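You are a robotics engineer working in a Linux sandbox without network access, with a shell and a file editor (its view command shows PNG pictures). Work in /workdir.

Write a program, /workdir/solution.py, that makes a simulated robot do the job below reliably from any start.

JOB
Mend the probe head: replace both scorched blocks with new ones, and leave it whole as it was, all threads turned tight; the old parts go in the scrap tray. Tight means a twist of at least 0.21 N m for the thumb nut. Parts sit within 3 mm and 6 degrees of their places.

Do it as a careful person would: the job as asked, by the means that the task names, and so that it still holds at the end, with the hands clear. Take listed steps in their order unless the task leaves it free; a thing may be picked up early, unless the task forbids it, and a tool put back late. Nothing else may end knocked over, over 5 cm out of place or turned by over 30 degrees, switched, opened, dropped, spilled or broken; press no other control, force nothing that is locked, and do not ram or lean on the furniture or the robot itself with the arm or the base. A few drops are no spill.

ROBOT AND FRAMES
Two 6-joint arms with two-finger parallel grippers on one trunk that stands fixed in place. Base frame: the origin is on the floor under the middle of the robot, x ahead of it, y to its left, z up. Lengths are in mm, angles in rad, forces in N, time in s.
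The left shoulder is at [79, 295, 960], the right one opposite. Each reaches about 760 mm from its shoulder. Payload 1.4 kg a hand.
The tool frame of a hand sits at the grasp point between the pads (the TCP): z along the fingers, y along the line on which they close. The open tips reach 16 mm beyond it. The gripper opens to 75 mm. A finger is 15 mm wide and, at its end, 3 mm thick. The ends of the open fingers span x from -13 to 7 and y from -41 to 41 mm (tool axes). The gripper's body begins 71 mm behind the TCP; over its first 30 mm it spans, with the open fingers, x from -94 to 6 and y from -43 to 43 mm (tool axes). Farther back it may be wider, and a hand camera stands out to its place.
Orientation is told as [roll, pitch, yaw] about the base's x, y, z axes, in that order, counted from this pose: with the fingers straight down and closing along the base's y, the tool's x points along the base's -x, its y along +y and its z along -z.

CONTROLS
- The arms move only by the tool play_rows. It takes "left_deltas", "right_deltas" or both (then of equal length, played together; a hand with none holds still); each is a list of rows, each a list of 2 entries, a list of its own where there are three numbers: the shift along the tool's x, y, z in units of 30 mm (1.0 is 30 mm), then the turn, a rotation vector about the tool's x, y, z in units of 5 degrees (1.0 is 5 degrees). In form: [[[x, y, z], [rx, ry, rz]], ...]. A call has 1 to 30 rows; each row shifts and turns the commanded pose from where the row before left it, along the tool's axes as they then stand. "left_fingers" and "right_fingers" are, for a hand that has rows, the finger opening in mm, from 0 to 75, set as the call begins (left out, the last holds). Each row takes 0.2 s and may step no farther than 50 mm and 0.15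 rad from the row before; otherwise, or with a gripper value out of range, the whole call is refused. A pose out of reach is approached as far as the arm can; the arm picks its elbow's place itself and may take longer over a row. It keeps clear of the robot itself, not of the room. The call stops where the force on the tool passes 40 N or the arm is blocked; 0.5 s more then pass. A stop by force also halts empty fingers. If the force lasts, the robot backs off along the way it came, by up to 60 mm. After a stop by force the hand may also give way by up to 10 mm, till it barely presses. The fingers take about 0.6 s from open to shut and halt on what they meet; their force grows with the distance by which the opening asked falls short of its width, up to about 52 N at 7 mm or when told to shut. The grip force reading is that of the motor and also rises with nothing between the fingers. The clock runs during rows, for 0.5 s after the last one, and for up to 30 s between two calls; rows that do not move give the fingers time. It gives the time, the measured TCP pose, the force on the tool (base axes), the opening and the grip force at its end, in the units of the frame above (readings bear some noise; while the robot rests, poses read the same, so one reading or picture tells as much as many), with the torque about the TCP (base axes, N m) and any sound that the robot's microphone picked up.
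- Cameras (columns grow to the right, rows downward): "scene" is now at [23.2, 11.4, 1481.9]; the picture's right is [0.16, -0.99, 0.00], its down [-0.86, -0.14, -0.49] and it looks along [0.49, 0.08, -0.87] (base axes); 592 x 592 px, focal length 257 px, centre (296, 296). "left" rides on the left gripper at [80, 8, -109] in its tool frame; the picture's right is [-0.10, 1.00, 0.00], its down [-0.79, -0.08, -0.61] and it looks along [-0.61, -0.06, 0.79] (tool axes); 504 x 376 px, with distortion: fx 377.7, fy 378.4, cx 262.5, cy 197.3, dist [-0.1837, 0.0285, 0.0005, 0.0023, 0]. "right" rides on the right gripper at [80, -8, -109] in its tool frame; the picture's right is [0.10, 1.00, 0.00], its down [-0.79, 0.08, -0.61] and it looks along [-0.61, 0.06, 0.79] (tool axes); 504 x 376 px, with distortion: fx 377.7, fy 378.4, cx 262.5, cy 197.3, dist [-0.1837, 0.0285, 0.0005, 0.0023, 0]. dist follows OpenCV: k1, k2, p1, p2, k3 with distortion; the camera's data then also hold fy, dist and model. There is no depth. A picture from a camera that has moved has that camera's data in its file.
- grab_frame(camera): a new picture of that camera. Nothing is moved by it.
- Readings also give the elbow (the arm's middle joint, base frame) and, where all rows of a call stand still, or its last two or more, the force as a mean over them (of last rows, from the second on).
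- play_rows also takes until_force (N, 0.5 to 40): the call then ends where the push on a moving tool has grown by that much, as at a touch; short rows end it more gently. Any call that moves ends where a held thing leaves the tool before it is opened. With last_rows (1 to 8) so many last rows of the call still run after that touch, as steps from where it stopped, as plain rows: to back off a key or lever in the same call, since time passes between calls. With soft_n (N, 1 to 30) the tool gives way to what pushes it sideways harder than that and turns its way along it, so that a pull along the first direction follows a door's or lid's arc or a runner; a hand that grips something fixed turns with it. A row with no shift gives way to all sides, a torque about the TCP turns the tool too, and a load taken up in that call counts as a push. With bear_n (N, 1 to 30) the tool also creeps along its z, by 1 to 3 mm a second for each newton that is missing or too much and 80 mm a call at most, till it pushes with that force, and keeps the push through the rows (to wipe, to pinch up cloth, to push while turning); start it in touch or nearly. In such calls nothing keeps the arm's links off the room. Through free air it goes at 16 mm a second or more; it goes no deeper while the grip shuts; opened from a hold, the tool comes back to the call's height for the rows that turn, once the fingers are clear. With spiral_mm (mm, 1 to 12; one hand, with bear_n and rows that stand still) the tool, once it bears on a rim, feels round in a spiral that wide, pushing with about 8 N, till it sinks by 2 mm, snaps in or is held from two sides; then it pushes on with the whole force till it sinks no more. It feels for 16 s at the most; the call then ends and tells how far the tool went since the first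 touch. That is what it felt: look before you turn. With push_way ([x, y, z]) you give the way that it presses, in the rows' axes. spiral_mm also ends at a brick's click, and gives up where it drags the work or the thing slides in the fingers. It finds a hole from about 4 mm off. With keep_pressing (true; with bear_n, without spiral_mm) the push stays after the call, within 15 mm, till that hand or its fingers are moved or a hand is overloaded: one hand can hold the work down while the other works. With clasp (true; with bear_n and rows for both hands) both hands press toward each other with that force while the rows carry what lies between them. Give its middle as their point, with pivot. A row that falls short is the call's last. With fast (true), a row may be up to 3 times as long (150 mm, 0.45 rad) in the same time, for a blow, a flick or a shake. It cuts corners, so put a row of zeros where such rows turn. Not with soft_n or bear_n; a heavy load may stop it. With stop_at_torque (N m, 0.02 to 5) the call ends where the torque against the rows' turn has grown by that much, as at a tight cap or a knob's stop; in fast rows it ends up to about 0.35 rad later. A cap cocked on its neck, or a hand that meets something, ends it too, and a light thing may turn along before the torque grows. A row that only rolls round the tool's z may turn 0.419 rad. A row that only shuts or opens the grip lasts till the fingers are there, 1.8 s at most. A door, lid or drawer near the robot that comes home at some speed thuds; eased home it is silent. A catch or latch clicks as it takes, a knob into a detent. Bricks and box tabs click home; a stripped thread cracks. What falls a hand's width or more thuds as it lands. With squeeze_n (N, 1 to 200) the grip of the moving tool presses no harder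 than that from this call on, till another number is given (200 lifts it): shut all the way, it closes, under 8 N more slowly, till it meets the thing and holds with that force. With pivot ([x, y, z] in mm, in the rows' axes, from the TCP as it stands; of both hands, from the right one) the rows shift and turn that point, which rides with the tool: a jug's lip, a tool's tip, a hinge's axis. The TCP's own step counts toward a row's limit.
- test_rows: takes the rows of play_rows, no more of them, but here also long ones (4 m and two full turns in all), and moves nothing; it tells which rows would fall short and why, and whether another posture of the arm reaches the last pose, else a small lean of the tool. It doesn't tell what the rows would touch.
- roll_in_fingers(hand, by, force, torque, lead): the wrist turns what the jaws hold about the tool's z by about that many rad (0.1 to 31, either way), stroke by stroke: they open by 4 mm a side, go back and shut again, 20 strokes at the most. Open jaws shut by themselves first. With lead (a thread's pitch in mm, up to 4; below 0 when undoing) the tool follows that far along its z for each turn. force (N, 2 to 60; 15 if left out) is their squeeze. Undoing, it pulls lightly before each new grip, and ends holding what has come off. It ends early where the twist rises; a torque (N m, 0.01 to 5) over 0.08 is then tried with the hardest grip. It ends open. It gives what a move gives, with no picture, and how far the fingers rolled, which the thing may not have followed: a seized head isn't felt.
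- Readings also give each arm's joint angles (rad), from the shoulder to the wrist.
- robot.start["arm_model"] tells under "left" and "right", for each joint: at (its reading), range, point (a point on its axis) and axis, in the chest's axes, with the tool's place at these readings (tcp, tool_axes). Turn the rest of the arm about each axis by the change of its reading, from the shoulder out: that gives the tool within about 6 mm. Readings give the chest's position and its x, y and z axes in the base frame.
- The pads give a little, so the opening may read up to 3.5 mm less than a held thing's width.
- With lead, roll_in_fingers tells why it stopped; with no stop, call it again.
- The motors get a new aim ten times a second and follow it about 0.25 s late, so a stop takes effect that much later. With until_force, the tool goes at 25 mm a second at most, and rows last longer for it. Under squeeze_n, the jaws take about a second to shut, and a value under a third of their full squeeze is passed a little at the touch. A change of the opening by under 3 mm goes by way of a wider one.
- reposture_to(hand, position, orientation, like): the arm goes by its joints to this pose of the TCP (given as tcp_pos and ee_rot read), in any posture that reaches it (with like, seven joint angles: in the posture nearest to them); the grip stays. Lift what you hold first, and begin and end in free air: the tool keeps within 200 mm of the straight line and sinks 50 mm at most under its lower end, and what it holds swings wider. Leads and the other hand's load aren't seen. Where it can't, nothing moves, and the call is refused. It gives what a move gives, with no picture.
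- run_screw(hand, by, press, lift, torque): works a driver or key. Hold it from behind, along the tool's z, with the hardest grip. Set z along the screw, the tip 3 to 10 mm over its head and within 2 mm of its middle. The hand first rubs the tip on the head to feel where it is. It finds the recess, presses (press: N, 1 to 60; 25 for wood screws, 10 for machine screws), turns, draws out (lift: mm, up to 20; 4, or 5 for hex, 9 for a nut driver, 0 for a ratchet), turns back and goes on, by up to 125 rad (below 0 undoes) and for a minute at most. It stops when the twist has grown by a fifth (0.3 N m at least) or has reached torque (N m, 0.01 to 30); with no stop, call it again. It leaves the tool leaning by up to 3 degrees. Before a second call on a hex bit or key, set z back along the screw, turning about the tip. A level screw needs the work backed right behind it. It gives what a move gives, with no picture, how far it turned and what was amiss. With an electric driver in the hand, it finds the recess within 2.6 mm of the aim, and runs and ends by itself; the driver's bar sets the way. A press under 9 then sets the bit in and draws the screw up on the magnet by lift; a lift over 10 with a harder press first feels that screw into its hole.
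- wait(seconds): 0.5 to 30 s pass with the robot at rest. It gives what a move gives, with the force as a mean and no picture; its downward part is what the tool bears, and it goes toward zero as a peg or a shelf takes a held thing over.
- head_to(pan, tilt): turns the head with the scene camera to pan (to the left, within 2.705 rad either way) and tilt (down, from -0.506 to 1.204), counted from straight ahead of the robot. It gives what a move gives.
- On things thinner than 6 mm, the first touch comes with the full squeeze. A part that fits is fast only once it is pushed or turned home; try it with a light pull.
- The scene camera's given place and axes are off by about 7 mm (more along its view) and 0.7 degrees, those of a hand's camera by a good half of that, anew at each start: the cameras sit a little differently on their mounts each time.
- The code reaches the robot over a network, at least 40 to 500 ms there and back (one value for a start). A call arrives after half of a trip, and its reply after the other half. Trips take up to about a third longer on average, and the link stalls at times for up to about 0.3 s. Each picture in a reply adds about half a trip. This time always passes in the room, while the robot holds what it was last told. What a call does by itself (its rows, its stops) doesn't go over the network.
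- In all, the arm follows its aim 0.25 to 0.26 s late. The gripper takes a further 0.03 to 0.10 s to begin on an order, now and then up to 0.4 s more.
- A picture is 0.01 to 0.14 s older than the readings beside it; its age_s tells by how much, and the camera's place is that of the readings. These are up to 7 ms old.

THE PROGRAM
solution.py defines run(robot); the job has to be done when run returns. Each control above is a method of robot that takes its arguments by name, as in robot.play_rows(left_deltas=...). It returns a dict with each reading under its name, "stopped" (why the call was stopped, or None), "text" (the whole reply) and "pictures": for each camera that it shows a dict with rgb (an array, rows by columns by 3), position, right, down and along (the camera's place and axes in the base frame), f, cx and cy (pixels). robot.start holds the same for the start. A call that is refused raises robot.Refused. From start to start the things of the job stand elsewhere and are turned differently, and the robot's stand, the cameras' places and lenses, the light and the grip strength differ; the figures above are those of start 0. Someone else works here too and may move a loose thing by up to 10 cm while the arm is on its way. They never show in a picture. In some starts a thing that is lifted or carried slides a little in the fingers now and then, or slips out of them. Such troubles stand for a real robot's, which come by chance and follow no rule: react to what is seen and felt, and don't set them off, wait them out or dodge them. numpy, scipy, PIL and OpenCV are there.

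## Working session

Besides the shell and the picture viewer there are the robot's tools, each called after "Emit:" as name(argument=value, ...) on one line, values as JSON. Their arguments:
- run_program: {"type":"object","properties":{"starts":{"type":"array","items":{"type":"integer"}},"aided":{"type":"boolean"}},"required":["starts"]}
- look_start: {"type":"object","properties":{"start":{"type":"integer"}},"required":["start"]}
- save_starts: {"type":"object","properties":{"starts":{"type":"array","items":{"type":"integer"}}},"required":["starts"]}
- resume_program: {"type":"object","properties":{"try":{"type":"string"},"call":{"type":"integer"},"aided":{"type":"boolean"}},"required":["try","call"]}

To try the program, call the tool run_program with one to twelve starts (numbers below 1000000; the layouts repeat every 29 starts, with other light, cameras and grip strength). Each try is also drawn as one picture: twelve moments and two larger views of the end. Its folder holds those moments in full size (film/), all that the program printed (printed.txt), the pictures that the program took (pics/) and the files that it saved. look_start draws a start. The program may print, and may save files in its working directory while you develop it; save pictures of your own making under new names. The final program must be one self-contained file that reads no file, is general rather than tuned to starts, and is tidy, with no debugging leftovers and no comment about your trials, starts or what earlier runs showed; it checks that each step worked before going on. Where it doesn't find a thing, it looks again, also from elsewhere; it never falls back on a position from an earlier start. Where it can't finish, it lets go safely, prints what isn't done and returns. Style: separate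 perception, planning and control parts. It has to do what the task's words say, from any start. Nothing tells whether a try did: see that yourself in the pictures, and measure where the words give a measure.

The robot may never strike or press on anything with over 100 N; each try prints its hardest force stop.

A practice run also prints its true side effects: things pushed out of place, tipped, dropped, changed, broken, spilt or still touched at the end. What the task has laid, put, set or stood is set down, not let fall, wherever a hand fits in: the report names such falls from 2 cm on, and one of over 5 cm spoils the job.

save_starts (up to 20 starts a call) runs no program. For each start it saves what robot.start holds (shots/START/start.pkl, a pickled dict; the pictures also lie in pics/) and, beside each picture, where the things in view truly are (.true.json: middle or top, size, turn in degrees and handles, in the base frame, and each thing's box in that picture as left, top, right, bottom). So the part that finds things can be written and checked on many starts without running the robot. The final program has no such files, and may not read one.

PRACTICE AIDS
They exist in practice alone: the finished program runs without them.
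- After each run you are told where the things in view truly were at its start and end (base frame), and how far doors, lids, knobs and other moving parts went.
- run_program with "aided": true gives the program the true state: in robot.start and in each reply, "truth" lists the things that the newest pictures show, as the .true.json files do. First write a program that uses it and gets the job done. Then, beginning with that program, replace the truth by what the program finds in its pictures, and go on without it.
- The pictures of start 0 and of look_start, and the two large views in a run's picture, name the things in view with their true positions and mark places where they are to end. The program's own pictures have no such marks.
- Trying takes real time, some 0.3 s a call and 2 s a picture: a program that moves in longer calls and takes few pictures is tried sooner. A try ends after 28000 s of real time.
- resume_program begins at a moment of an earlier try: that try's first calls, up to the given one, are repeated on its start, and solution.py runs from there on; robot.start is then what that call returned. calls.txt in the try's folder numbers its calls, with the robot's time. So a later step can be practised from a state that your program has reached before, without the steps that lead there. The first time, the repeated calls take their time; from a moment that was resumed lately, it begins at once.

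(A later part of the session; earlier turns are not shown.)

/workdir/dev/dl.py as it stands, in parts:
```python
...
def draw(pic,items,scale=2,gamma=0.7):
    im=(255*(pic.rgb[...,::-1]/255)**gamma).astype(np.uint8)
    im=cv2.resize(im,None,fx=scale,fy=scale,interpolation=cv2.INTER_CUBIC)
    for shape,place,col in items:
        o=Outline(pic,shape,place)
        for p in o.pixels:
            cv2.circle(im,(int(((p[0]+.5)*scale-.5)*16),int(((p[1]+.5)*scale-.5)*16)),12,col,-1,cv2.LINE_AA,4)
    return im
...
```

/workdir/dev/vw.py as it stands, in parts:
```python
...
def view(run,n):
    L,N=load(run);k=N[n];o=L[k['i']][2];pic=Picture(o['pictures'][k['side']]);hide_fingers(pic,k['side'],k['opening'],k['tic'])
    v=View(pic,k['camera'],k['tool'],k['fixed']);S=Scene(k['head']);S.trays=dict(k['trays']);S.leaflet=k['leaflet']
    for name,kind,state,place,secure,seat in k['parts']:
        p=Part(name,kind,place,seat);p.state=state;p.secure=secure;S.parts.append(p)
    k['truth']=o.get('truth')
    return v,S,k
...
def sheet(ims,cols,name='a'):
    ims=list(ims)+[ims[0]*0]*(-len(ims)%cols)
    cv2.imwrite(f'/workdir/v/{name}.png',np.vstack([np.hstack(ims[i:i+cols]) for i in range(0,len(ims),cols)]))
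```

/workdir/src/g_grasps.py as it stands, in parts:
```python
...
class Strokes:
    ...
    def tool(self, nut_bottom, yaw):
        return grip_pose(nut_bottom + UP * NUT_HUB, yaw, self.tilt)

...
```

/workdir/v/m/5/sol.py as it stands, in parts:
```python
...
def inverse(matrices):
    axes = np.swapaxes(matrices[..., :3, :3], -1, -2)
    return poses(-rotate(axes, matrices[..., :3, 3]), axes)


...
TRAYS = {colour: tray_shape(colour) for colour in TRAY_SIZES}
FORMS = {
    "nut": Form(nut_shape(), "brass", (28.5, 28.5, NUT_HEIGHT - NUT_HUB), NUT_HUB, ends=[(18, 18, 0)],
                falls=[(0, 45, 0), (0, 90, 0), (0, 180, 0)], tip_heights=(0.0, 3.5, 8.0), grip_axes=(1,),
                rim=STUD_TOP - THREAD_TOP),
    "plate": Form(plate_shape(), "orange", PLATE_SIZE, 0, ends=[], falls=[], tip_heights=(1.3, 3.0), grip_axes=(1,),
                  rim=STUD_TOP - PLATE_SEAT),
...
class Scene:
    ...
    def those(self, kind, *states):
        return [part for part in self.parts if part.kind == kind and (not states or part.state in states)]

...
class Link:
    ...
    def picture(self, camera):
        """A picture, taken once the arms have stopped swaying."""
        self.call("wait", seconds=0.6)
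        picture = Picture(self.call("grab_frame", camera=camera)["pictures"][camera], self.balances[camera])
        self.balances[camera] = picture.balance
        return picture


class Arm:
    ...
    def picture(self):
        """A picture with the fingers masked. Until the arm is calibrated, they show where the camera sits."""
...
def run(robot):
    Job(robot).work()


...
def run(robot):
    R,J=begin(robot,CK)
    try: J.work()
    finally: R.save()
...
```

```bash
cd /workdir; cat > dev/whole.py <<'E'
"""whole.py run:n run:n ... [-c cols] [-s scale]: whole pictures of looks"""
from vw import *
a=sys.argv[1:];cols=int(a[a.index('-c')+1]) if '-c' in a else 3;sc=float(a[a.index('-s')+1]) if '-s' in a else 0.85
ims=[];run=None
for x in a:
    if ':' not in x: continue
    r,ns=x.split(':')
    for n in ns.split(','):
        v,S,k=view(r,int(n));im=(255*(np.clip(v.picture.rgb[...,::-1],0,255)/255)**.65).astype(np.uint8)
        im=cv2.resize(im,None,fx=sc,fy=sc,interpolation=cv2.INTER_CUBIC if sc>1 else cv2.INTER_AREA);cv2.putText(im,f'{r[-3:]}:{n} {k["caller"][:28]}',(4,im.shape[0]-6),0,.45,(255,255,255),1,cv2.LINE_AA);ims.append(im)
sheet(ims,cols)
E
cd dev; python whole.py 022_start138:164,172,186,189,198,210
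```

```text
(no output)
```

View /workdir/v/a.png

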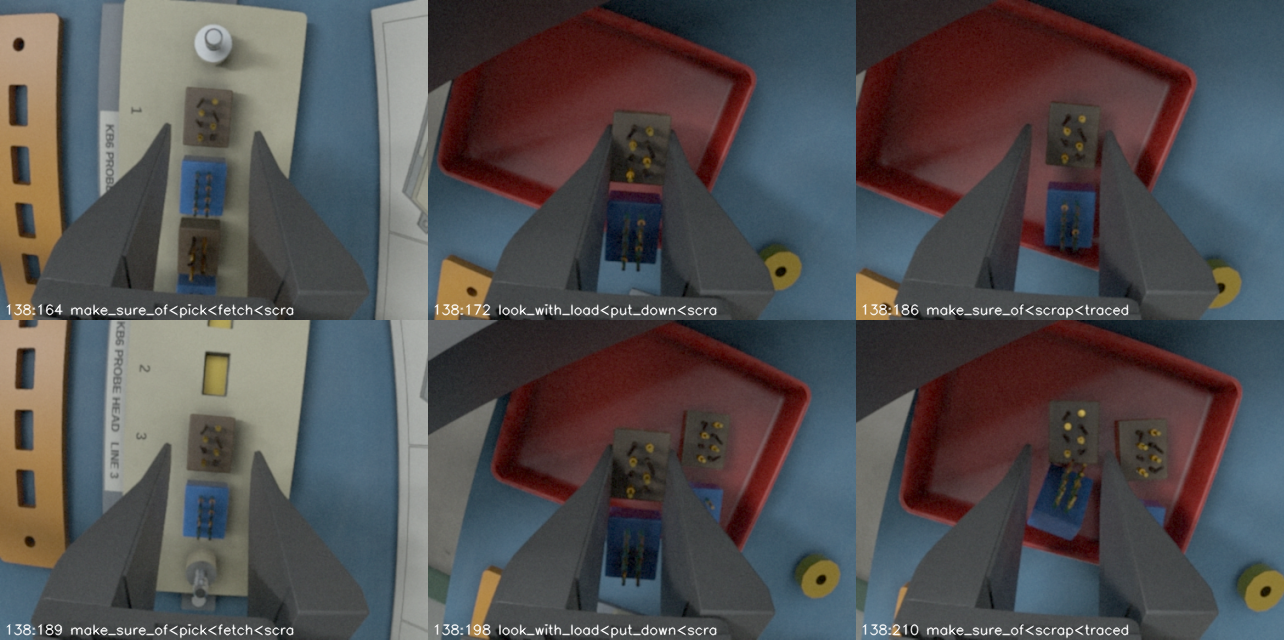

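```bash
cd /workdir; cat > dev/tc <<'E'
#!/bin/bash
# tc run from to : very compact trace
/workdir/dev/tv $1 $2 $3 | sed -E 's/\] \[[^]]*\] F/] F/; s/ Tz [-0-9.]+//; s/array\(//g; s/\]\)/]/g' | cut -c1-165
E
chmod +x dev/tc; dev/tc 022_start121 166 188 | grep -v "sink<"; echo; a=$(grep -n "STEP scrap" runs/022_start139/trace.txt | head -1 | cut -d: -f1); dev/tc 022_start139 $a $((a+32))
```

```text
[171] LOOK r look_with_load<put_down<scrap fixed=False [-0.1 -0.1 -0.1] [0 0 0] tilt 24
 hold ([0.2, -0.1, 0.3], [0 , 0 , -0.1]) 
[172] r travel<put_down tcp [-43.9 104.7 45.7] lag [2.4 0.2 0.5] F [3 2 0] w 22.9 load [-46.6 106 17.5] 
[174] LOOK r look_with_load<put_down<set_aside<confirm fixed=True [-1.9 -1.2 -0.1] [-0.17 0.22 -0.08] tilt 24
 hold ([2.1, -0.1, -1.7], [-0.2, -0.3, 0.2]) 
[175] r move<put_down tcp [-41.5 105.4 32.8] lag [0.5 0.3 -0.3] F [0 0 0] w 22.9 load [-45.1 107.2 7.2] 
[183] r let_go<put_down tcp [-43.6 106.3 26.2] lag [1.3 -1.9 -6.4] F [1 1 6] w 22.9 
[184] r set_fingers<let_go f=32 tcp [-43.8 106.9 27.8] lag [1 -2.5 -8] F [0 0 0] w 31.9 
[185] r let_go<put_down tcp [-42.8 105.3 47.9] lag [1.5 -0.4 2] F [2 0 -1] w 31.9 
[186] r park<travel tcp [73.1 -392.5 269.3] lag [0 -2 0.7] F [1 0 1] w 31.9 
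[187] l travel<views_of f=75 tcp [-235.1 -61.2 142.3] lag [-0.7 -2.6 0.1] F [-1 2 0] w 75.0 
[189] LOOK l views_of<views_round<search_tray<confirm fixed=True [2 -0.3 0.6] [-0.08 -0.31 -0.12] tilt 24
 tray red [1.8 0.9] 1.1
TROUBLE the scrap tray was no longer where it had been
STEP scrap the block from socket 1 from call 189 t 443.5
[190] l travel<pick f=42 tcp [-45.2 105.2 66.2] lag [-1.2 4 -1.8] F [-4 0 1] w 41.9 

STEP scrap the block from socket 1 from call 154 t 332.6
[155] r travel<pick f=36 tcp [-55.1 1.9 73.2] lag [-1.9 0.9 -0.8] F [1 0 2] w 36.0 
[157] LOOK r make_sure_of<pick<fetch<scrap fixed=True [0.2 -3.8 0.4] [0.82 0.14 -0.44] tilt 0
[158] r move<take f=36 tcp [-55.8 1.2 66.6] lag [-1.2 0.1 -1.1] F [0 -1 1] w 36.0 
[159] r take<pick tcp [-56.4 0.4 35.8] lag [-0.2 -0.1 -0.7] F [0 -1 2] w 36.0 
[160] r set_fingers<take f=0 tcp [-56.4 0 35.5] lag [0.2 -0.1 -0.3] F [0 -1 2] w 22.8 
[161] r take<pick tcp [-56.3 0.3 57.4] lag [-0.2 -0.3 1.6] F [0 -1 0] w 22.8 load [-57 0.3 29.9] 
[162] r travel<put_down tcp [-266.6 -9.2 68.3] lag [-1.5 -0.4 -0.8] F [0 0 1] w 22.8 load [-267.3 -9.2 40.9] 
[164] LOOK r look_with_load<put_down<scrap fixed=False [-0.1 -0.1 0] [0 0 0] tilt 0
 hold ([-3.6, 0.1, -11.8], [-0.2, -20 , 0]) SLID
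 tray red [3.3 -1.8] 0.2
TROUBLE there is no place to set the block from socket 1 down
STEP set the block from socket 1 down from call 164 t 351.2
TROUBLE there is no place to set the block from socket 1 down
STEP set the block from socket 1 down from call 164 t 351.2
TROUBLE there is no place to set the block from socket 1 down
STEP set the block from socket 1 down from call 164 t 351.2
TROUBLE there is no place to set the block from socket 1 down
STEP set the block from socket 1 down from call 164 t 351.2
TROUBLE there is no place to set the block from socket 1 down
STEP set the block from socket 1 down from call 164 t 351.2
TROUBLE there is no place to set the block from socket 1 down
STEP park the left arm from call 164 t 351.2
STEP lay the block from socket 1 down from call 164 t 351.2
[165] r sink<lay_down tcp [-265.8 -9.2 31.8] lag [0 0 0] F [2 2 5] w 22.8 load [-269.8 -10 16.1] stopped in row 7 (right hand): the force
[166] r sink<lay_down tcp [-265.8 -9.2 31.6] lag [0 0 -1.1] F [0 0 4] w 22.8 load [-269.8 -9.9 15.9] 
[167] r sink<lay_down tcp [-265.5 -9.6 31.2] lag [0.4 0.3 -2] F [0 1 9] w 22.8 load [-269.5 -10.3 15.5] 
[168] r let_go<lay_down tcp [-265.6 -9.3 31.7] lag [0.1 0.2 -0.3] F [-2 0 2] w 22.8 
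[169] r set_fingers<let_go f=32 tcp [-265.6 -9.1 31.5] lag [-0.1 0.2 -0.1] F [-2 -1 1] w 32.0 
[170] r let_go<lay_down tcp [-265.5 -8.8 59.2] lag [-0.4 0.4 2] F [0 0 0] w 32.0 
STEP park the right arm from call 170 t 361.6
[171] r park tcp [32.4 -94.1 267.1] lag [-1.3 0.7 2.9] F [0 0 -1] w 32.0 
```

```bash
cd /workdir; a=$(grep -n "STEP put the guard" runs/022_start118/trace.txt | head -1 | cut -d: -f1); dev/tc 022_start118 $a $((a+36)); grep -n "hold\|SLID" runs/022_start118/trace.txt | tail -44 | awk 'NR%3==0' | sed -E 's/array\(//g; s/ +/ /g'
```

```text
STEP put the guard plate back from call 284 t 496.6
[285] r travel<pick f=64 tcp [-41.3 -119.8 57.1] lag [-0.5 -1.7 -1.8] F [0 0 1] w 63.8 
[287] LOOK r make_sure_of<pick<fetch<fit fixed=True [0.6 0.9 0] [0.13 0.24 0.02] tilt 11
 see guard plate True [-18 6.2 0] 0.8 dz -0.9
[288] r move<take f=64 tcp [-49.1 -138.5 29.8] lag [0.3 -0.8 -1.6] F [0 -1 2] w 63.8 
[289] r take<pick tcp [-47.7 -138.5 19.7] lag [0.3 0.6 -2.2] F [-1 -1 1] w 63.8 
[290] r set_fingers<take f=0 tcp [-47.4 -138.1 19.2] lag [-0.1 0.9 -1.7] F [0 -1 2] w 51.3 
[291] r take<pick tcp [-47.6 -138 33.7] lag [-0.2 0.7 1.6] F [-2 -1 -1] w 51.3 load [-51.3 -138.1 14.6] 
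[292] r travel<align tcp [4.3 0.2 84.6] lag [-0.3 0.5 -0.5] F [-4 -1 -1] w 51.0 load [0.5 0.4 65.5] 
[294] LOOK r look_with_load<align<fit fixed=True [0.5 0 0.9] [-0.12 0.31 -0.12] tilt 10
 hold ([-0.1, 0.2, 0.7], [-0.1, -4.4, 0.3]) 
[295] r settle<align tcp [1.5 1 85.4] lag [-0.6 -0.9 0.3] F [-4 -3 -3] w 51.0 load [-1.5 0.7 65.4] 
[296] r settle<align tcp [1.8 0.8 86.5] lag [-0.3 -0.5 -0.6] F [-4 -2 0] w 51.0 load [-0.8 0.5 66.4] 
[297] r align<fit tcp [4.1 -0.4 74.6] lag [0.8 1.8 2] F [4 2 -2] w 51.0 load [1.6 -0.6 54.5] 
[298] r settle<align tcp [2.1 0.6 75.3] lag [0.1 1 1.3] F [-6 -3 0] w 51.0 load [-0.4 0.5 55.2] 
[300] LOOK r look_with_load<align<fit fixed=True [1 -0.2 0.1] [-0.07 0.13 0.02] tilt 6
 hold ([-0.2, 0.2, 0.6], [0.1, -4.7, 0.3]) 
[301] r settle<align tcp [2.6 0.7 74.8] lag [-0.3 0.5 1.2] F [3 2 -2] w 51.0 load [0.1 0.5 54.8] 
[302] r sink<feel_in tcp [2.4 0.5 74.1] lag [-0.1 0.3 -0.1] F [-2 -2 0] w 51.0 load [-0.1 0.2 54.1] 
[303] r sink<feel_in tcp [2.6 0.4 73.4] lag [0 0.6 -1.4] F [-5 -3 1] w 51.0 load [0.2 0.2 53.5] 
[304] r sink<feel_in tcp [3.2 0.3 73] lag [0.1 1.2 -2.9] F [-2 -1 2] w 51.0 load [0.9 0.1 53] 
[305] r sink<feel_in tcp [3.1 0.3 71.4] lag [0.1 1.1 -3.3] F [-2 0 3] w 51.0 load [0.9 0.1 51.4] 
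[306] r sink<feel_in tcp [3.5 0.4 70.6] lag [0 1.5 -3.8] F [0 0 4] w 51.0 load [1.3 0.2 50.6] 
[307] r sink<feel_in tcp [3.5 0.7 69.1] lag [-0.3 1.5 -3.6] F [1 0 3] w 51.0 load [1.2 0.5 49.1] 
[308] r sink<feel_in tcp [3.9 0.9 67.8] lag [-0.5 1.9 -3.6] F [1 1 5] w 51.0 load [1.6 0.7 47.8] 
[309] r sink<feel_in tcp [3.7 0.6 67.4] lag [-0.2 1.7 -4.5] F [-3 -1 6] w 51.0 load [1.5 0.4 47.4] 
[310] r sink<feel_in tcp [3.8 0.7 67.3] lag [-0.3 1.8 -5.7] F [1 1 8] w 51.0 load [1.5 0.5 47.3] 
[311] r sink<feel_in tcp [3.8 0.7 67.3] lag [-0.3 1.8 -6.9] F [3 2 12] w 51.0 load [1.6 0.5 47.3] 
[312] r feel_in<fit tcp [3.7 0.7 68.3] lag [-0.3 1.7 -2.6] F [4 2 6] w 51.0 load [1.5 0.5 48.3] 
[313] r circle_round<feel_in tcp [3.4 1 68.3] lag [-0.6 1.4 -2.6] F [1 1 5] w 51.0 load [1.1 0.8 48.3] 
[314] r sink<feel_in tcp [3 0.7 68] lag [-0.3 1 -3.6] F [-1 0 6] w 51.0 load [0.7 0.5 48] 
[315] r sink<feel_in tcp [2.6 0.6 67.8] lag [-0.2 0.6 -4.7] F [-4 -2 7] w 51.0 load [0.3 0.4 47.8] 
[316] r sink<feel_in tcp [3.3 1.4 67.7] lag [-1 1.3 -5.9] F [3 2 10] w 51.0 load [1 1.2 47.7] 
[317] r sink<feel_in tcp [3 1 67.2] lag [-0.6 1 -6.7] F [-3 -2 9] w 51.0 load [0.7 0.8 47.2] 
[318] r sink<feel_in tcp [3.3 1.2 67] lag [-0.8 1.3 -7.8] F [1 0 12] w 51.0 load [1 1 47] 
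[319] r feel_in<fit tcp [2.5 0.9 68] lag [-0.5 0.5 -3.4] F [-4 -2 4] w 51.0 load [0.2 0.7 48] 
[320] r circle_round<feel_in tcp [2.5 0.7 67.6] lag [-0.4 0.5 -3] F [-4 -2 5] w 51.0 load [0.3 0.7 47.6] 
364: hold ([-0.1, 0.2, 0.7]), [ 0.1, -4.5, 0.2])) 
423: hold ([0.1, 0.2, 0.5]), [ 0. , -1.8, 0.2])) 
536: hold ([ 0.7, 0.2, -0.4]), [0. , 4. , 0.2])) 
619: hold ([ 1.7, 0.2, -0.5]), [-0.2, 0.2, 0.2])) 
679: hold ([ 1. , 0.2, -0.6]), [-0.2, 0.1, 0.2])) 
791: hold ([ 0.6, 0.2, -1. ]), [-0.1, 1. , 0.2])) 
874: hold ([0.2, 0.2, 1. ]), [-0.4, -0.1, 0.2])) 
938: hold ([3.3, 0.2, 0.5]), [-0.3, 0.8, 0.1])) 
1051: hold ([0.5, 0.2, 0.5]), [0. , 1.1, 0.2])) 
1135: hold ([ 4.1, 0.2, -1.7]), [-0.3, 4.3, 0.1])) 
1198: hold ([ 0.9, 0.2, -1.2]), [-0.1, 4. , 0.1])) 
1311: hold ([ 1.1, 0.2, -1.5]), [-0.1, 4.4, 0.2])) 
1387: hold ([ 3.7, 0.2, -2.3]), [-0.3, 3.9, 0.1])) 
1452: hold ([ 6.9, 0.2, -3.7]), [-0.3, 6.9, 0.2])) 
```

```bash
cd /workdir; cat > dev/a_tmp.py <<'E'
from vw import *
ims=[]
def full(run,n,items,sc=1.2):
    v,S,k=view(run,n);im=draw(v.picture,[(sh,inverse(v.camera)@p,c) for sh,p,c in items(v,S,k)],sc,.65);cv2.putText(im,f'{run[-3:]}:{n}',(4,im.shape[0]-6),0,.5,(255,255,255));return im
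pl=lambda S:S.those('plate')[0]
ims.append(full('022_start118',287,lambda v,S,k:[(FORMS['plate'].shape,pl(S).place,(0,255,255))]))
ims.append(full('022_start118',294,lambda v,S,k:[(FORMS['plate'].shape,v.tool@k['hold'],(0,255,255))]))
ims.append(full('022_start139',164,lambda v,S,k:[(FORMS['old'].shape,v.tool@k['hold'],(0,255,255))]))
ims.append(full('022_start121',171,lambda v,S,k:[(TRAYS['red'],S.trays['red'],(0,255,255))]))
sheet(ims,2)
E
cd dev; python a_tmp.py; cat ../src/d_finding.py | sed -n 1,295p | grep -n "^def "
```

```text
93:def on_bench(place):
97:def best_fit(fits):
101:def find_head(view):
118:def fit_tray(view, colour, guess):
127:def find_tray(view, colour, near):
136:def find_leaflet(view, head):
178:def face_points(form, place):
188:def face_share(view, form, place, others):
196:def fit_resting(view, form, guess, others, shift=4.0, yaw=6 * DEG, height=None):
207:def fit_tipped(view, form, spot, others):
221:def fit_perched(view, form, guess, others):
228:def find_resting(view, form, floor_at, others, tipped=False):
252:def fit_held(view, form, hold):
267:def seat_rise(view, form, seat, others):
276:def nut_rise(view, seat, expected):
284:def is_bare(view, points, others):
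290:def kind_of_block(view, seat, others):
```

View /workdir/v/a.png

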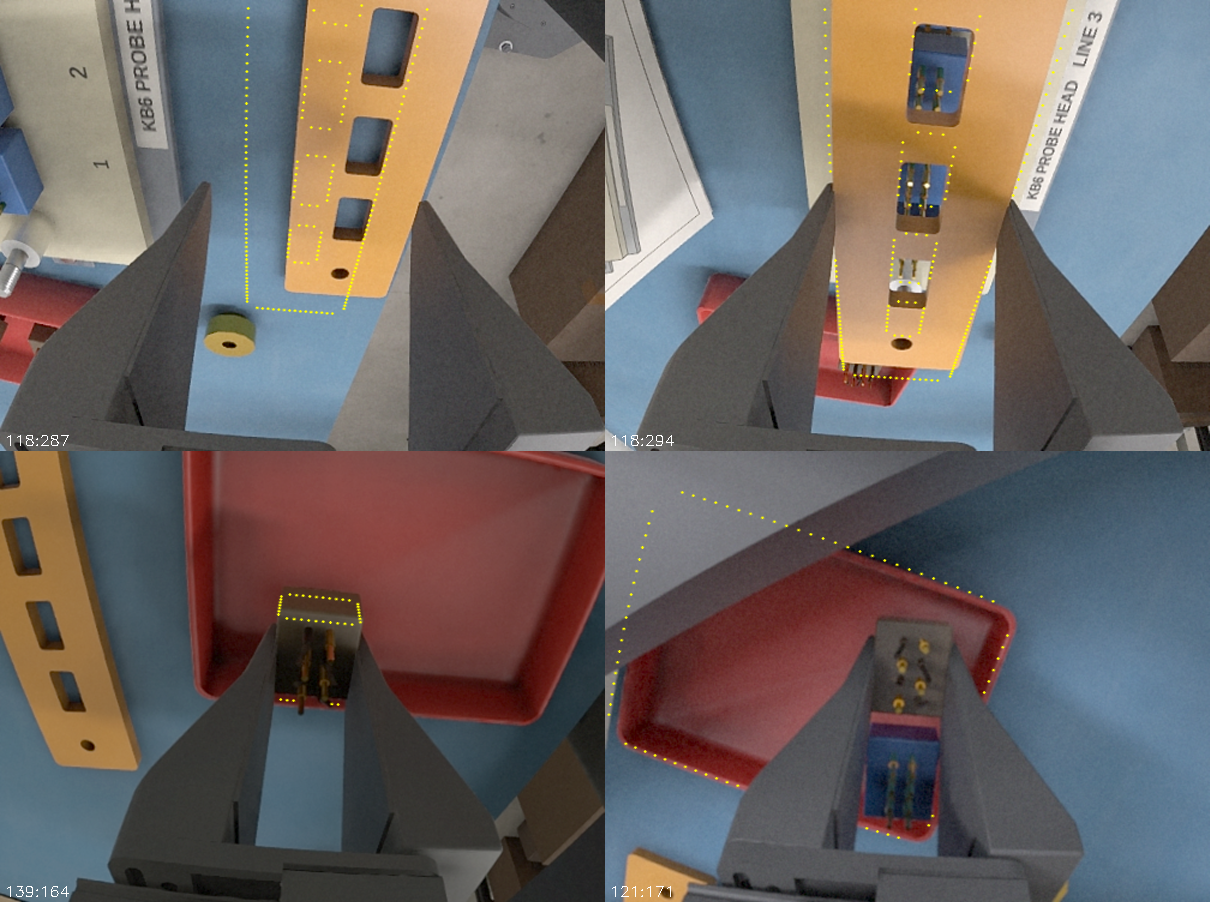

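```bash
cd /workdir; cat src/d_finding.py
```

```text
# =============================================================================
# Perception, part 3: finding things in a picture whose camera pose is known
# =============================================================================

FLOORS = (0.0, TRAY_FLOOR, PLATE_SIZE[2], BASE_TOP, NUT_SEAT)
TIPPED = 25 * DEG


class View:
    """A picture and the poses of its camera and hand in the base frame. Fixed: the head in it gave those poses."""

    def __init__(self, picture, camera, tool=None, fixed=False):
        self.picture, self.camera, self.tool, self.fixed = picture, camera, tool, fixed

    def pixels(self, points):
        """Where points appear, and whether the picture shows them."""
        local = apply(inverse(self.camera), points)
        pixels = self.picture.project(local)
        return pixels, self.picture.shows(pixels) & (local[..., 2] > 25)

    def on_level(self, pixels, height):
        """The points at this height above the bench that the pixels show."""
        rays = self.picture.rays(pixels) @ self.camera[:3, :3].T
        return self.camera[:3, 3] + rays * ((BENCH_Z + height - self.camera[2, 3]) / np.minimum(rays[:, 2:], -0.05))

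    def match(self, colour, points):
        """How well the picture matches a colour at the points; not a number where it doesn't show them."""
        if not np.size(points):
            return np.full(1, np.nan)
        pixels, shown = self.pixels(np.reshape(points, (-1, 3)))
        values = np.concatenate([sample(self.picture.colour(colour), pixels[first:first + 30000])
                                 for first in range(0, len(pixels), 30000)])
        return np.where(shown, values, np.nan).reshape(np.shape(points)[:-1])

    def share(self, colour, points):
        """The share of the shown points that have the colour, and the share of the points that are shown."""
        values = self.match(colour, points)
        shown = np.isfinite(values)
        return (values[shown] > 0.4).sum() / max(1, shown.sum()), shown.mean()

    def patches(self, colour, heights):
        """The patches of a colour, each laid on the levels at these heights."""
        match = self.picture.colour(colour)
        mask = (match > 0.5) & ~self.picture.hidden
        if colour == "brass":
            mask &= match > self.picture.colour("orange")
        contours = cv2.findContours(mask.astype(np.uint8), cv2.RETR_EXTERNAL, cv2.CHAIN_APPROX_NONE)[0]
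        return [[Patch(self.on_level(contour[:, 0], height)) for height in heights]
                for contour in sorted(contours, key=cv2.contourArea, reverse=True)[:25] if len(contour) >= 8]

    def fit(self, shape, guess, shifts, turns, search=True):
        """Fits a shape near a guess; shifts and turns tell how far off that may be, in the base's axes."""
        to_camera = inverse(self.camera)
        twists = freedom(to_camera @ pose(guess[:3, 3]), shifts, turns)
        return self.fit_within(shape, guess, twists, search)

    def fit_within(self, shape, guess, twists, search=True):
        local = inverse(self.camera) @ guess
        best = fit_shape(self.picture, shape, local, twists)
        if search:
            rough = search_shape(self.picture, shape, local, twists)
            best = best_fit([best, fit_shape(self.picture, shape, local, twists, rough)])
        best.place = self.camera @ best.place
        return best


class Patch:
    """The hull of a patch of colour, with the pose on the bench, the length and the width of its smallest rectangle."""

    def __init__(self, points):
        self.hull = cv2.convexHull(points[:, :2].astype(np.float32))[:, 0]
        middle, sides, angle = cv2.minAreaRect(self.hull)
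        self.place = upright([*middle, BENCH_Z], angle * DEG + (0 if sides[0] > sides[1] else math.pi / 2))
        self.length, self.width = max(sides), min(sides)

    def covers(self, size):
        """Poses of a rectangle of this size that covers the patch and lies along one of its longest sides."""
        corners = cv2.approxPolyDP(self.hull, 5, True)[:, 0]
        yaws = []
        for side in sorted(np.roll(corners, -1, axis=0) - corners, key=np.linalg.norm, reverse=True)[:3]:
            yaw = math.atan2(side[1], side[0])
            if all(abs(wrap(yaw - other, math.pi / 2)) > 8 * DEG for other in yaws):
                yaws += [yaw, yaw + math.pi / 2]
        for yaw in yaws:
            frame = upright([0, 0, BENCH_Z], yaw)
            flat = self.hull @ frame[:2, :2]
            slack = (np.array(size) - np.ptp(flat, axis=0)) / 2
            if slack.min() > -12:
                for ways in {(a * (slack[0] > 5), b * (slack[1] > 5)) for a in (-1, 1) for b in (-1, 1)}:
                    yield frame @ pose([*(flat.max(axis=0) + flat.min(axis=0)) / 2 + slack * ways, 0])


def on_bench(place):
    return upright([*place[:2, 3], BENCH_Z], yaw_of(place))


def best_fit(fits):
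    return max(filter(None, fits), key=lambda fit: fit.support, default=None)


def find_head(view):
    """The head's pose from its guard plate, or None. Its label faces the robot."""
    shape = base_shape().add(plate_shape(), pose(UP * PLATE_SEAT))
    best, best_score = None, 0.3
    for patch, in view.patches("orange", [PLATE_SEAT + 6]):
        if not (170 < patch.length < 270 and 35 < patch.width < 85):
            continue
        guess = patch.place
        if guess[:3, 1] @ guess[:3, 3] < 0:
            guess = guess @ upright([0, 0, 0], math.pi)
        fit = view.fit(shape, guess, (5, 5, 0), (0, 0, 1.5 * DEG))
        score = min(fit.support + 0.2, view.share("bench", apply(fit.place, ring(300, 170)))[0])
        if score > best_score:
            best, best_score = fit.place, score
    return best


def fit_tray(view, colour, guess):
    """Fits a tray near a guess; None if it isn't there."""
    length, width, height = TRAY_SIZES[colour]
    inside = np.vstack([ring(length - 16, width - 16, height / 2), ring(length - 50, width - 50, height / 2)])
    fit = view.fit(TRAYS[colour], guess, (5, 5, 1), (0, 0, 4 * DEG))
    fit.support = 0.7 * fit.support + 0.3 * view.share(colour, apply(fit.place, inside))[0]
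    return fit if fit.support > 0.55 and fit.count > 20 else None


def find_tray(view, colour, near):
    """The best fit of a tray within reach of a point, or None. Part of the tray may be hidden."""
    *size, height = TRAY_SIZES[colour]
    fits = [fit_tray(view, colour, guess) for patch, in view.patches(colour, [height * 0.8])
            if patch.length > 70 and patch.width > 40 and np.linalg.norm(patch.place[:2, 3] - near[:2]) < 450
            for guess in patch.covers(size)]
    return best_fit(fits)


def find_leaflet(view, head):
    """The pose of the leaflet behind the head, or None: pale inside, with the bench along its lower edges."""
    shape = leaflet_shape()
    low = shape.points[:, 2] < 130
    points, inward = shape.points[low][::2], shape.inward[low, 0][::2]
    x, y, yaw = (grid.ravel() for grid in np.meshgrid(np.arange(-360, 361, 12), np.arange(130, 420, 9),
                                                      np.arange(-40, 41, 3) * DEG))
    places = head @ planar(np.column_stack([x, y, 0 * x]), yaw)
    scores = np.zeros(len(places))
    for way in (1, -1):
        probes = rotate(places[:, None, :3, :3], points + way * 9 * inward) + places[:, None, :3, 3]
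        scores -= way * np.nan_to_num(view.match("bench", probes), nan=0.5).mean(axis=1)
    fits = [view.fit(shape, places[index], (8, 8, 4), (0.7 * DEG, 0.7 * DEG, 2 * DEG), search=False)
            for index in np.argsort(-scores)[:12]]
    best = best_fit(fits)
    return on_bench(best.place) if best.support > 0.45 else None


class BenchMap:
    """Where the bench was seen to be bare."""

    CELL = 4.0

    def __init__(self):
        self.corner = np.array([100.0, -800.0])
        x, y = np.meshgrid(np.arange(200), np.arange(400), indexing="ij")
        self.cells = np.dstack([x * self.CELL + self.corner[0], y * self.CELL + self.corner[1], 0 * x + BENCH_Z])
        self.bare = np.zeros(x.shape, bool)
        self.distance = np.zeros(x.shape, np.float32)

    def add(self, view):
        self.bare |= np.nan_to_num(view.match("bench", self.cells)) > 0.3
        smooth = cv2.medianBlur(np.pad(self.bare, 1).astype(np.uint8), 3)
        self.distance = cv2.distanceTransform(smooth, cv2.DIST_L2, 5)[1:-1, 1:-1] * self.CELL

    def room(self, points):
        """How far each point is from anything that isn't bare bench."""
        index = np.rint((np.asarray(points)[..., :2] - self.corner) / self.CELL).astype(int)
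        index = np.clip(index, 0, np.array(self.bare.shape) - 1)
        return self.distance[index[..., 0], index[..., 1]]


def face_points(form, place):
    """Points at which a picture should show a part's own colour: round its top, or inside it if it has tipped."""
    if lean_of(place) > TIPPED:
        return apply(place, form.middle + np.array(list(itertools.product((-0.3, 0, 0.3), repeat=3))) * form.size)
    top = form.middle[2] + form.size[2] / 2
    if form.round:
        return apply(place, np.column_stack([circle(0.35 * form.size[0]), np.full(20, top)]))
    return apply(place, ring(form.size[0] - 5, form.size[1] - 5, top, 5))


def face_share(view, form, place, others):
    """The share of a part's face that has the form's colour, and the share of it that the picture shows."""
    points = face_points(form, place)
    open_points = points[~others.hides(view.camera[:3, 3], points)]
    coloured, shown = view.share(form.colour, open_points)
    return coloured, shown * len(open_points) / len(points)


def fit_resting(view, form, guess, others, shift=4.0, yaw=6 * DEG, height=None):
    """Fits a part that rests near a guess, among other solids; None if it isn't there."""
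    shape = Shape().add(form.shape).add(others, inverse(guess), only_hiding=True)
    fit = view.fit(shape, guess, (shift, shift, height or (1.2 if view.fixed else 3.0)),
                   (0.3 * DEG, 0.3 * DEG, 0 if form.round and abs(guess[2, 2]) > 0.9 else yaw))
    coloured, shown = face_share(view, form, fit.place, others)
    fit.rise = fit.place[2, 3] - guess[2, 3]
    fit.place = poses(fit.place[:3, 3] - UP * fit.rise, spins(UP, difference(fit.place, guess)[5]) @ guess[:3, :3])
    return fit if fit.support > 0.45 and fit.count > 10 and coloured > 0.5 and shown > 0.3 else None


def fit_tipped(view, form, spot, others):
    """The best fit of a part that has tipped over at a spot, or None. A block's pins tell its top from its foot."""
    fits = []
    for rest in form.rests[1:]:
        for yaw in np.arange(0, 360 if rest[2, 2] > -0.9 else 1, 30) * DEG:
            fit = fit_resting(view, form, upright(spot, yaw + math.atan2(spot[1], spot[0])) @ rest, others, yaw=10 * DEG)
            if fit and not form.round:
                pins = ring(*BLOCK_PINS, BLOCK_HEIGHT - 7, 1.5)
                top, foot = (view.share("brass", apply(fit.place, each))[0] for each in (pins, 2 * form.middle - pins))
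                fit.support += 0.3 * (top - foot)
            fits.append(fit)
    return best_fit(fits)


def fit_perched(view, form, guess, others):
    """Fits a flat part that may lie on top of other things, or None."""
    place = view.fit(form.shape, guess, (8, 8, 10), 5 * DEG).place
    flat = place[2, 3] < BENCH_Z + 5 and lean_of(place) < 2.5 * DEG
    return fit_resting(view, form, on_bench(place) if flat else place, others)


def find_resting(view, form, floor_at, others, tipped=False):
    """Every part of this form that the picture shows at rest. floor_at tells the height that a place has."""
    found, (length, width, _) = [], form.size
    for patches in view.patches(form.colour, np.array(FLOORS) + form.middle[2] + 3):
        fits = []
        for floor, patch in zip(FLOORS, patches):
            spot = patch.place[:3, 3] + UP * floor
            if not (0.6 * length < patch.length < 1.25 * length + 35 and 0.45 * width < patch.width < 1.25 * width + 25):
                continue
            if length > 2 * width:
                fits.append(fit_perched(view, form, upright(spot, yaw_of(patch.place)), others))
            elif abs(floor_at(spot) - floor) < 2 and not others.hides(view.camera[:3, 3], spot[None] + form.middle)[0]:
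                fits += [fit_resting(view, form, upright(spot, yaw_of(patch.place) + angle), others, yaw=10 * DEG)
                         for angle in np.arange(0, 1 if form.round else 180, 30) * DEG]
                fallen = fit_tipped(view, form, spot, others) if tipped else None
                if fallen:
                    fallen.support -= 0.04
                    fits.append(fallen)
        fit = best_fit(fits)
        if fit and all(np.linalg.norm(fit.place[:3, 3] - other.place[:3, 3]) > 15 for other in found):
            found.append(fit)
    return found


def fit_held(view, form, hold):
    """Fits a part between the fingers, where it can only slide and swing.

    Gives its pose in the tool's frame (None if it isn't seen), and whether it has clearly slid away from the hold.
    """
    pads = inverse(view.camera) @ view.tool @ pose(PAD)
    near, far = (view.fit_within(form.shape, view.tool @ hold,
                                 freedom(pads, (shift, 0.5, shift), np.array([0.8, swing, 0.8]) * DEG))
                 for shift, swing in ((2.2, 1.0), (5.0, 10.0)))
    slide = np.linalg.norm(apply(far.place, form.middle) - apply(view.tool @ hold, form.middle))
    fit = far if far.support > near.support + 0.08 and slide < 12 else near
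    seen = fit.support > 0.45 and fit.count > 8
    return inverse(view.tool) @ fit.place if seen else None, seen and fit is far


def seat_rise(view, form, seat, others):
    """How far above its seat a block or the plate sits, or None if it isn't there."""
    fit = fit_resting(view, form, seat, others, 1.0, 2 * DEG, 4.0)
    if fit is None:
        return None
    miss = difference(fit.place, seat)
    return fit.rise if np.linalg.norm(miss[:2]) < 2.5 and abs(miss[5]) < 5 * DEG and fit.rise > -3 else None


def nut_rise(view, seat, expected):
    """How far above its seat a nut is on its stud, or None if it isn't there."""
    form = FORMS["nut"]
    fit = view.fit(form.shape, shifted(seat, UP * expected), (0.5, 0.5, 3), 0.2 * DEG)
    there = fit.support > 0.4 and view.share("brass", face_points(form, fit.place))[0] > 0.5
    return max(0.0, fit.place[2, 3] - seat[2, 3]) if there else None


def is_bare(view, points, others):
    """Whether the bench is bare at the points, as far as the view shows them."""
    bare, shown = view.share("bench", points[~others.hides(view.camera[:3, 3], points, -2)])
    return bare >= 0.7 or shown < 0.2


def kind_of_block(view, seat, others):
    """Whether a block in the head is a sound blue one or a scorched one; None if the view doesn't tell."""
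    (blue, shown), (brown, _) = (face_share(view, FORMS[kind], seat, others) for kind in ("new", "old"))
    if shown > 0.5 and max(blue, brown) > 0.4 and min(blue, brown) < 0.25:
        return "new" if blue > brown else "old"
    return None
```

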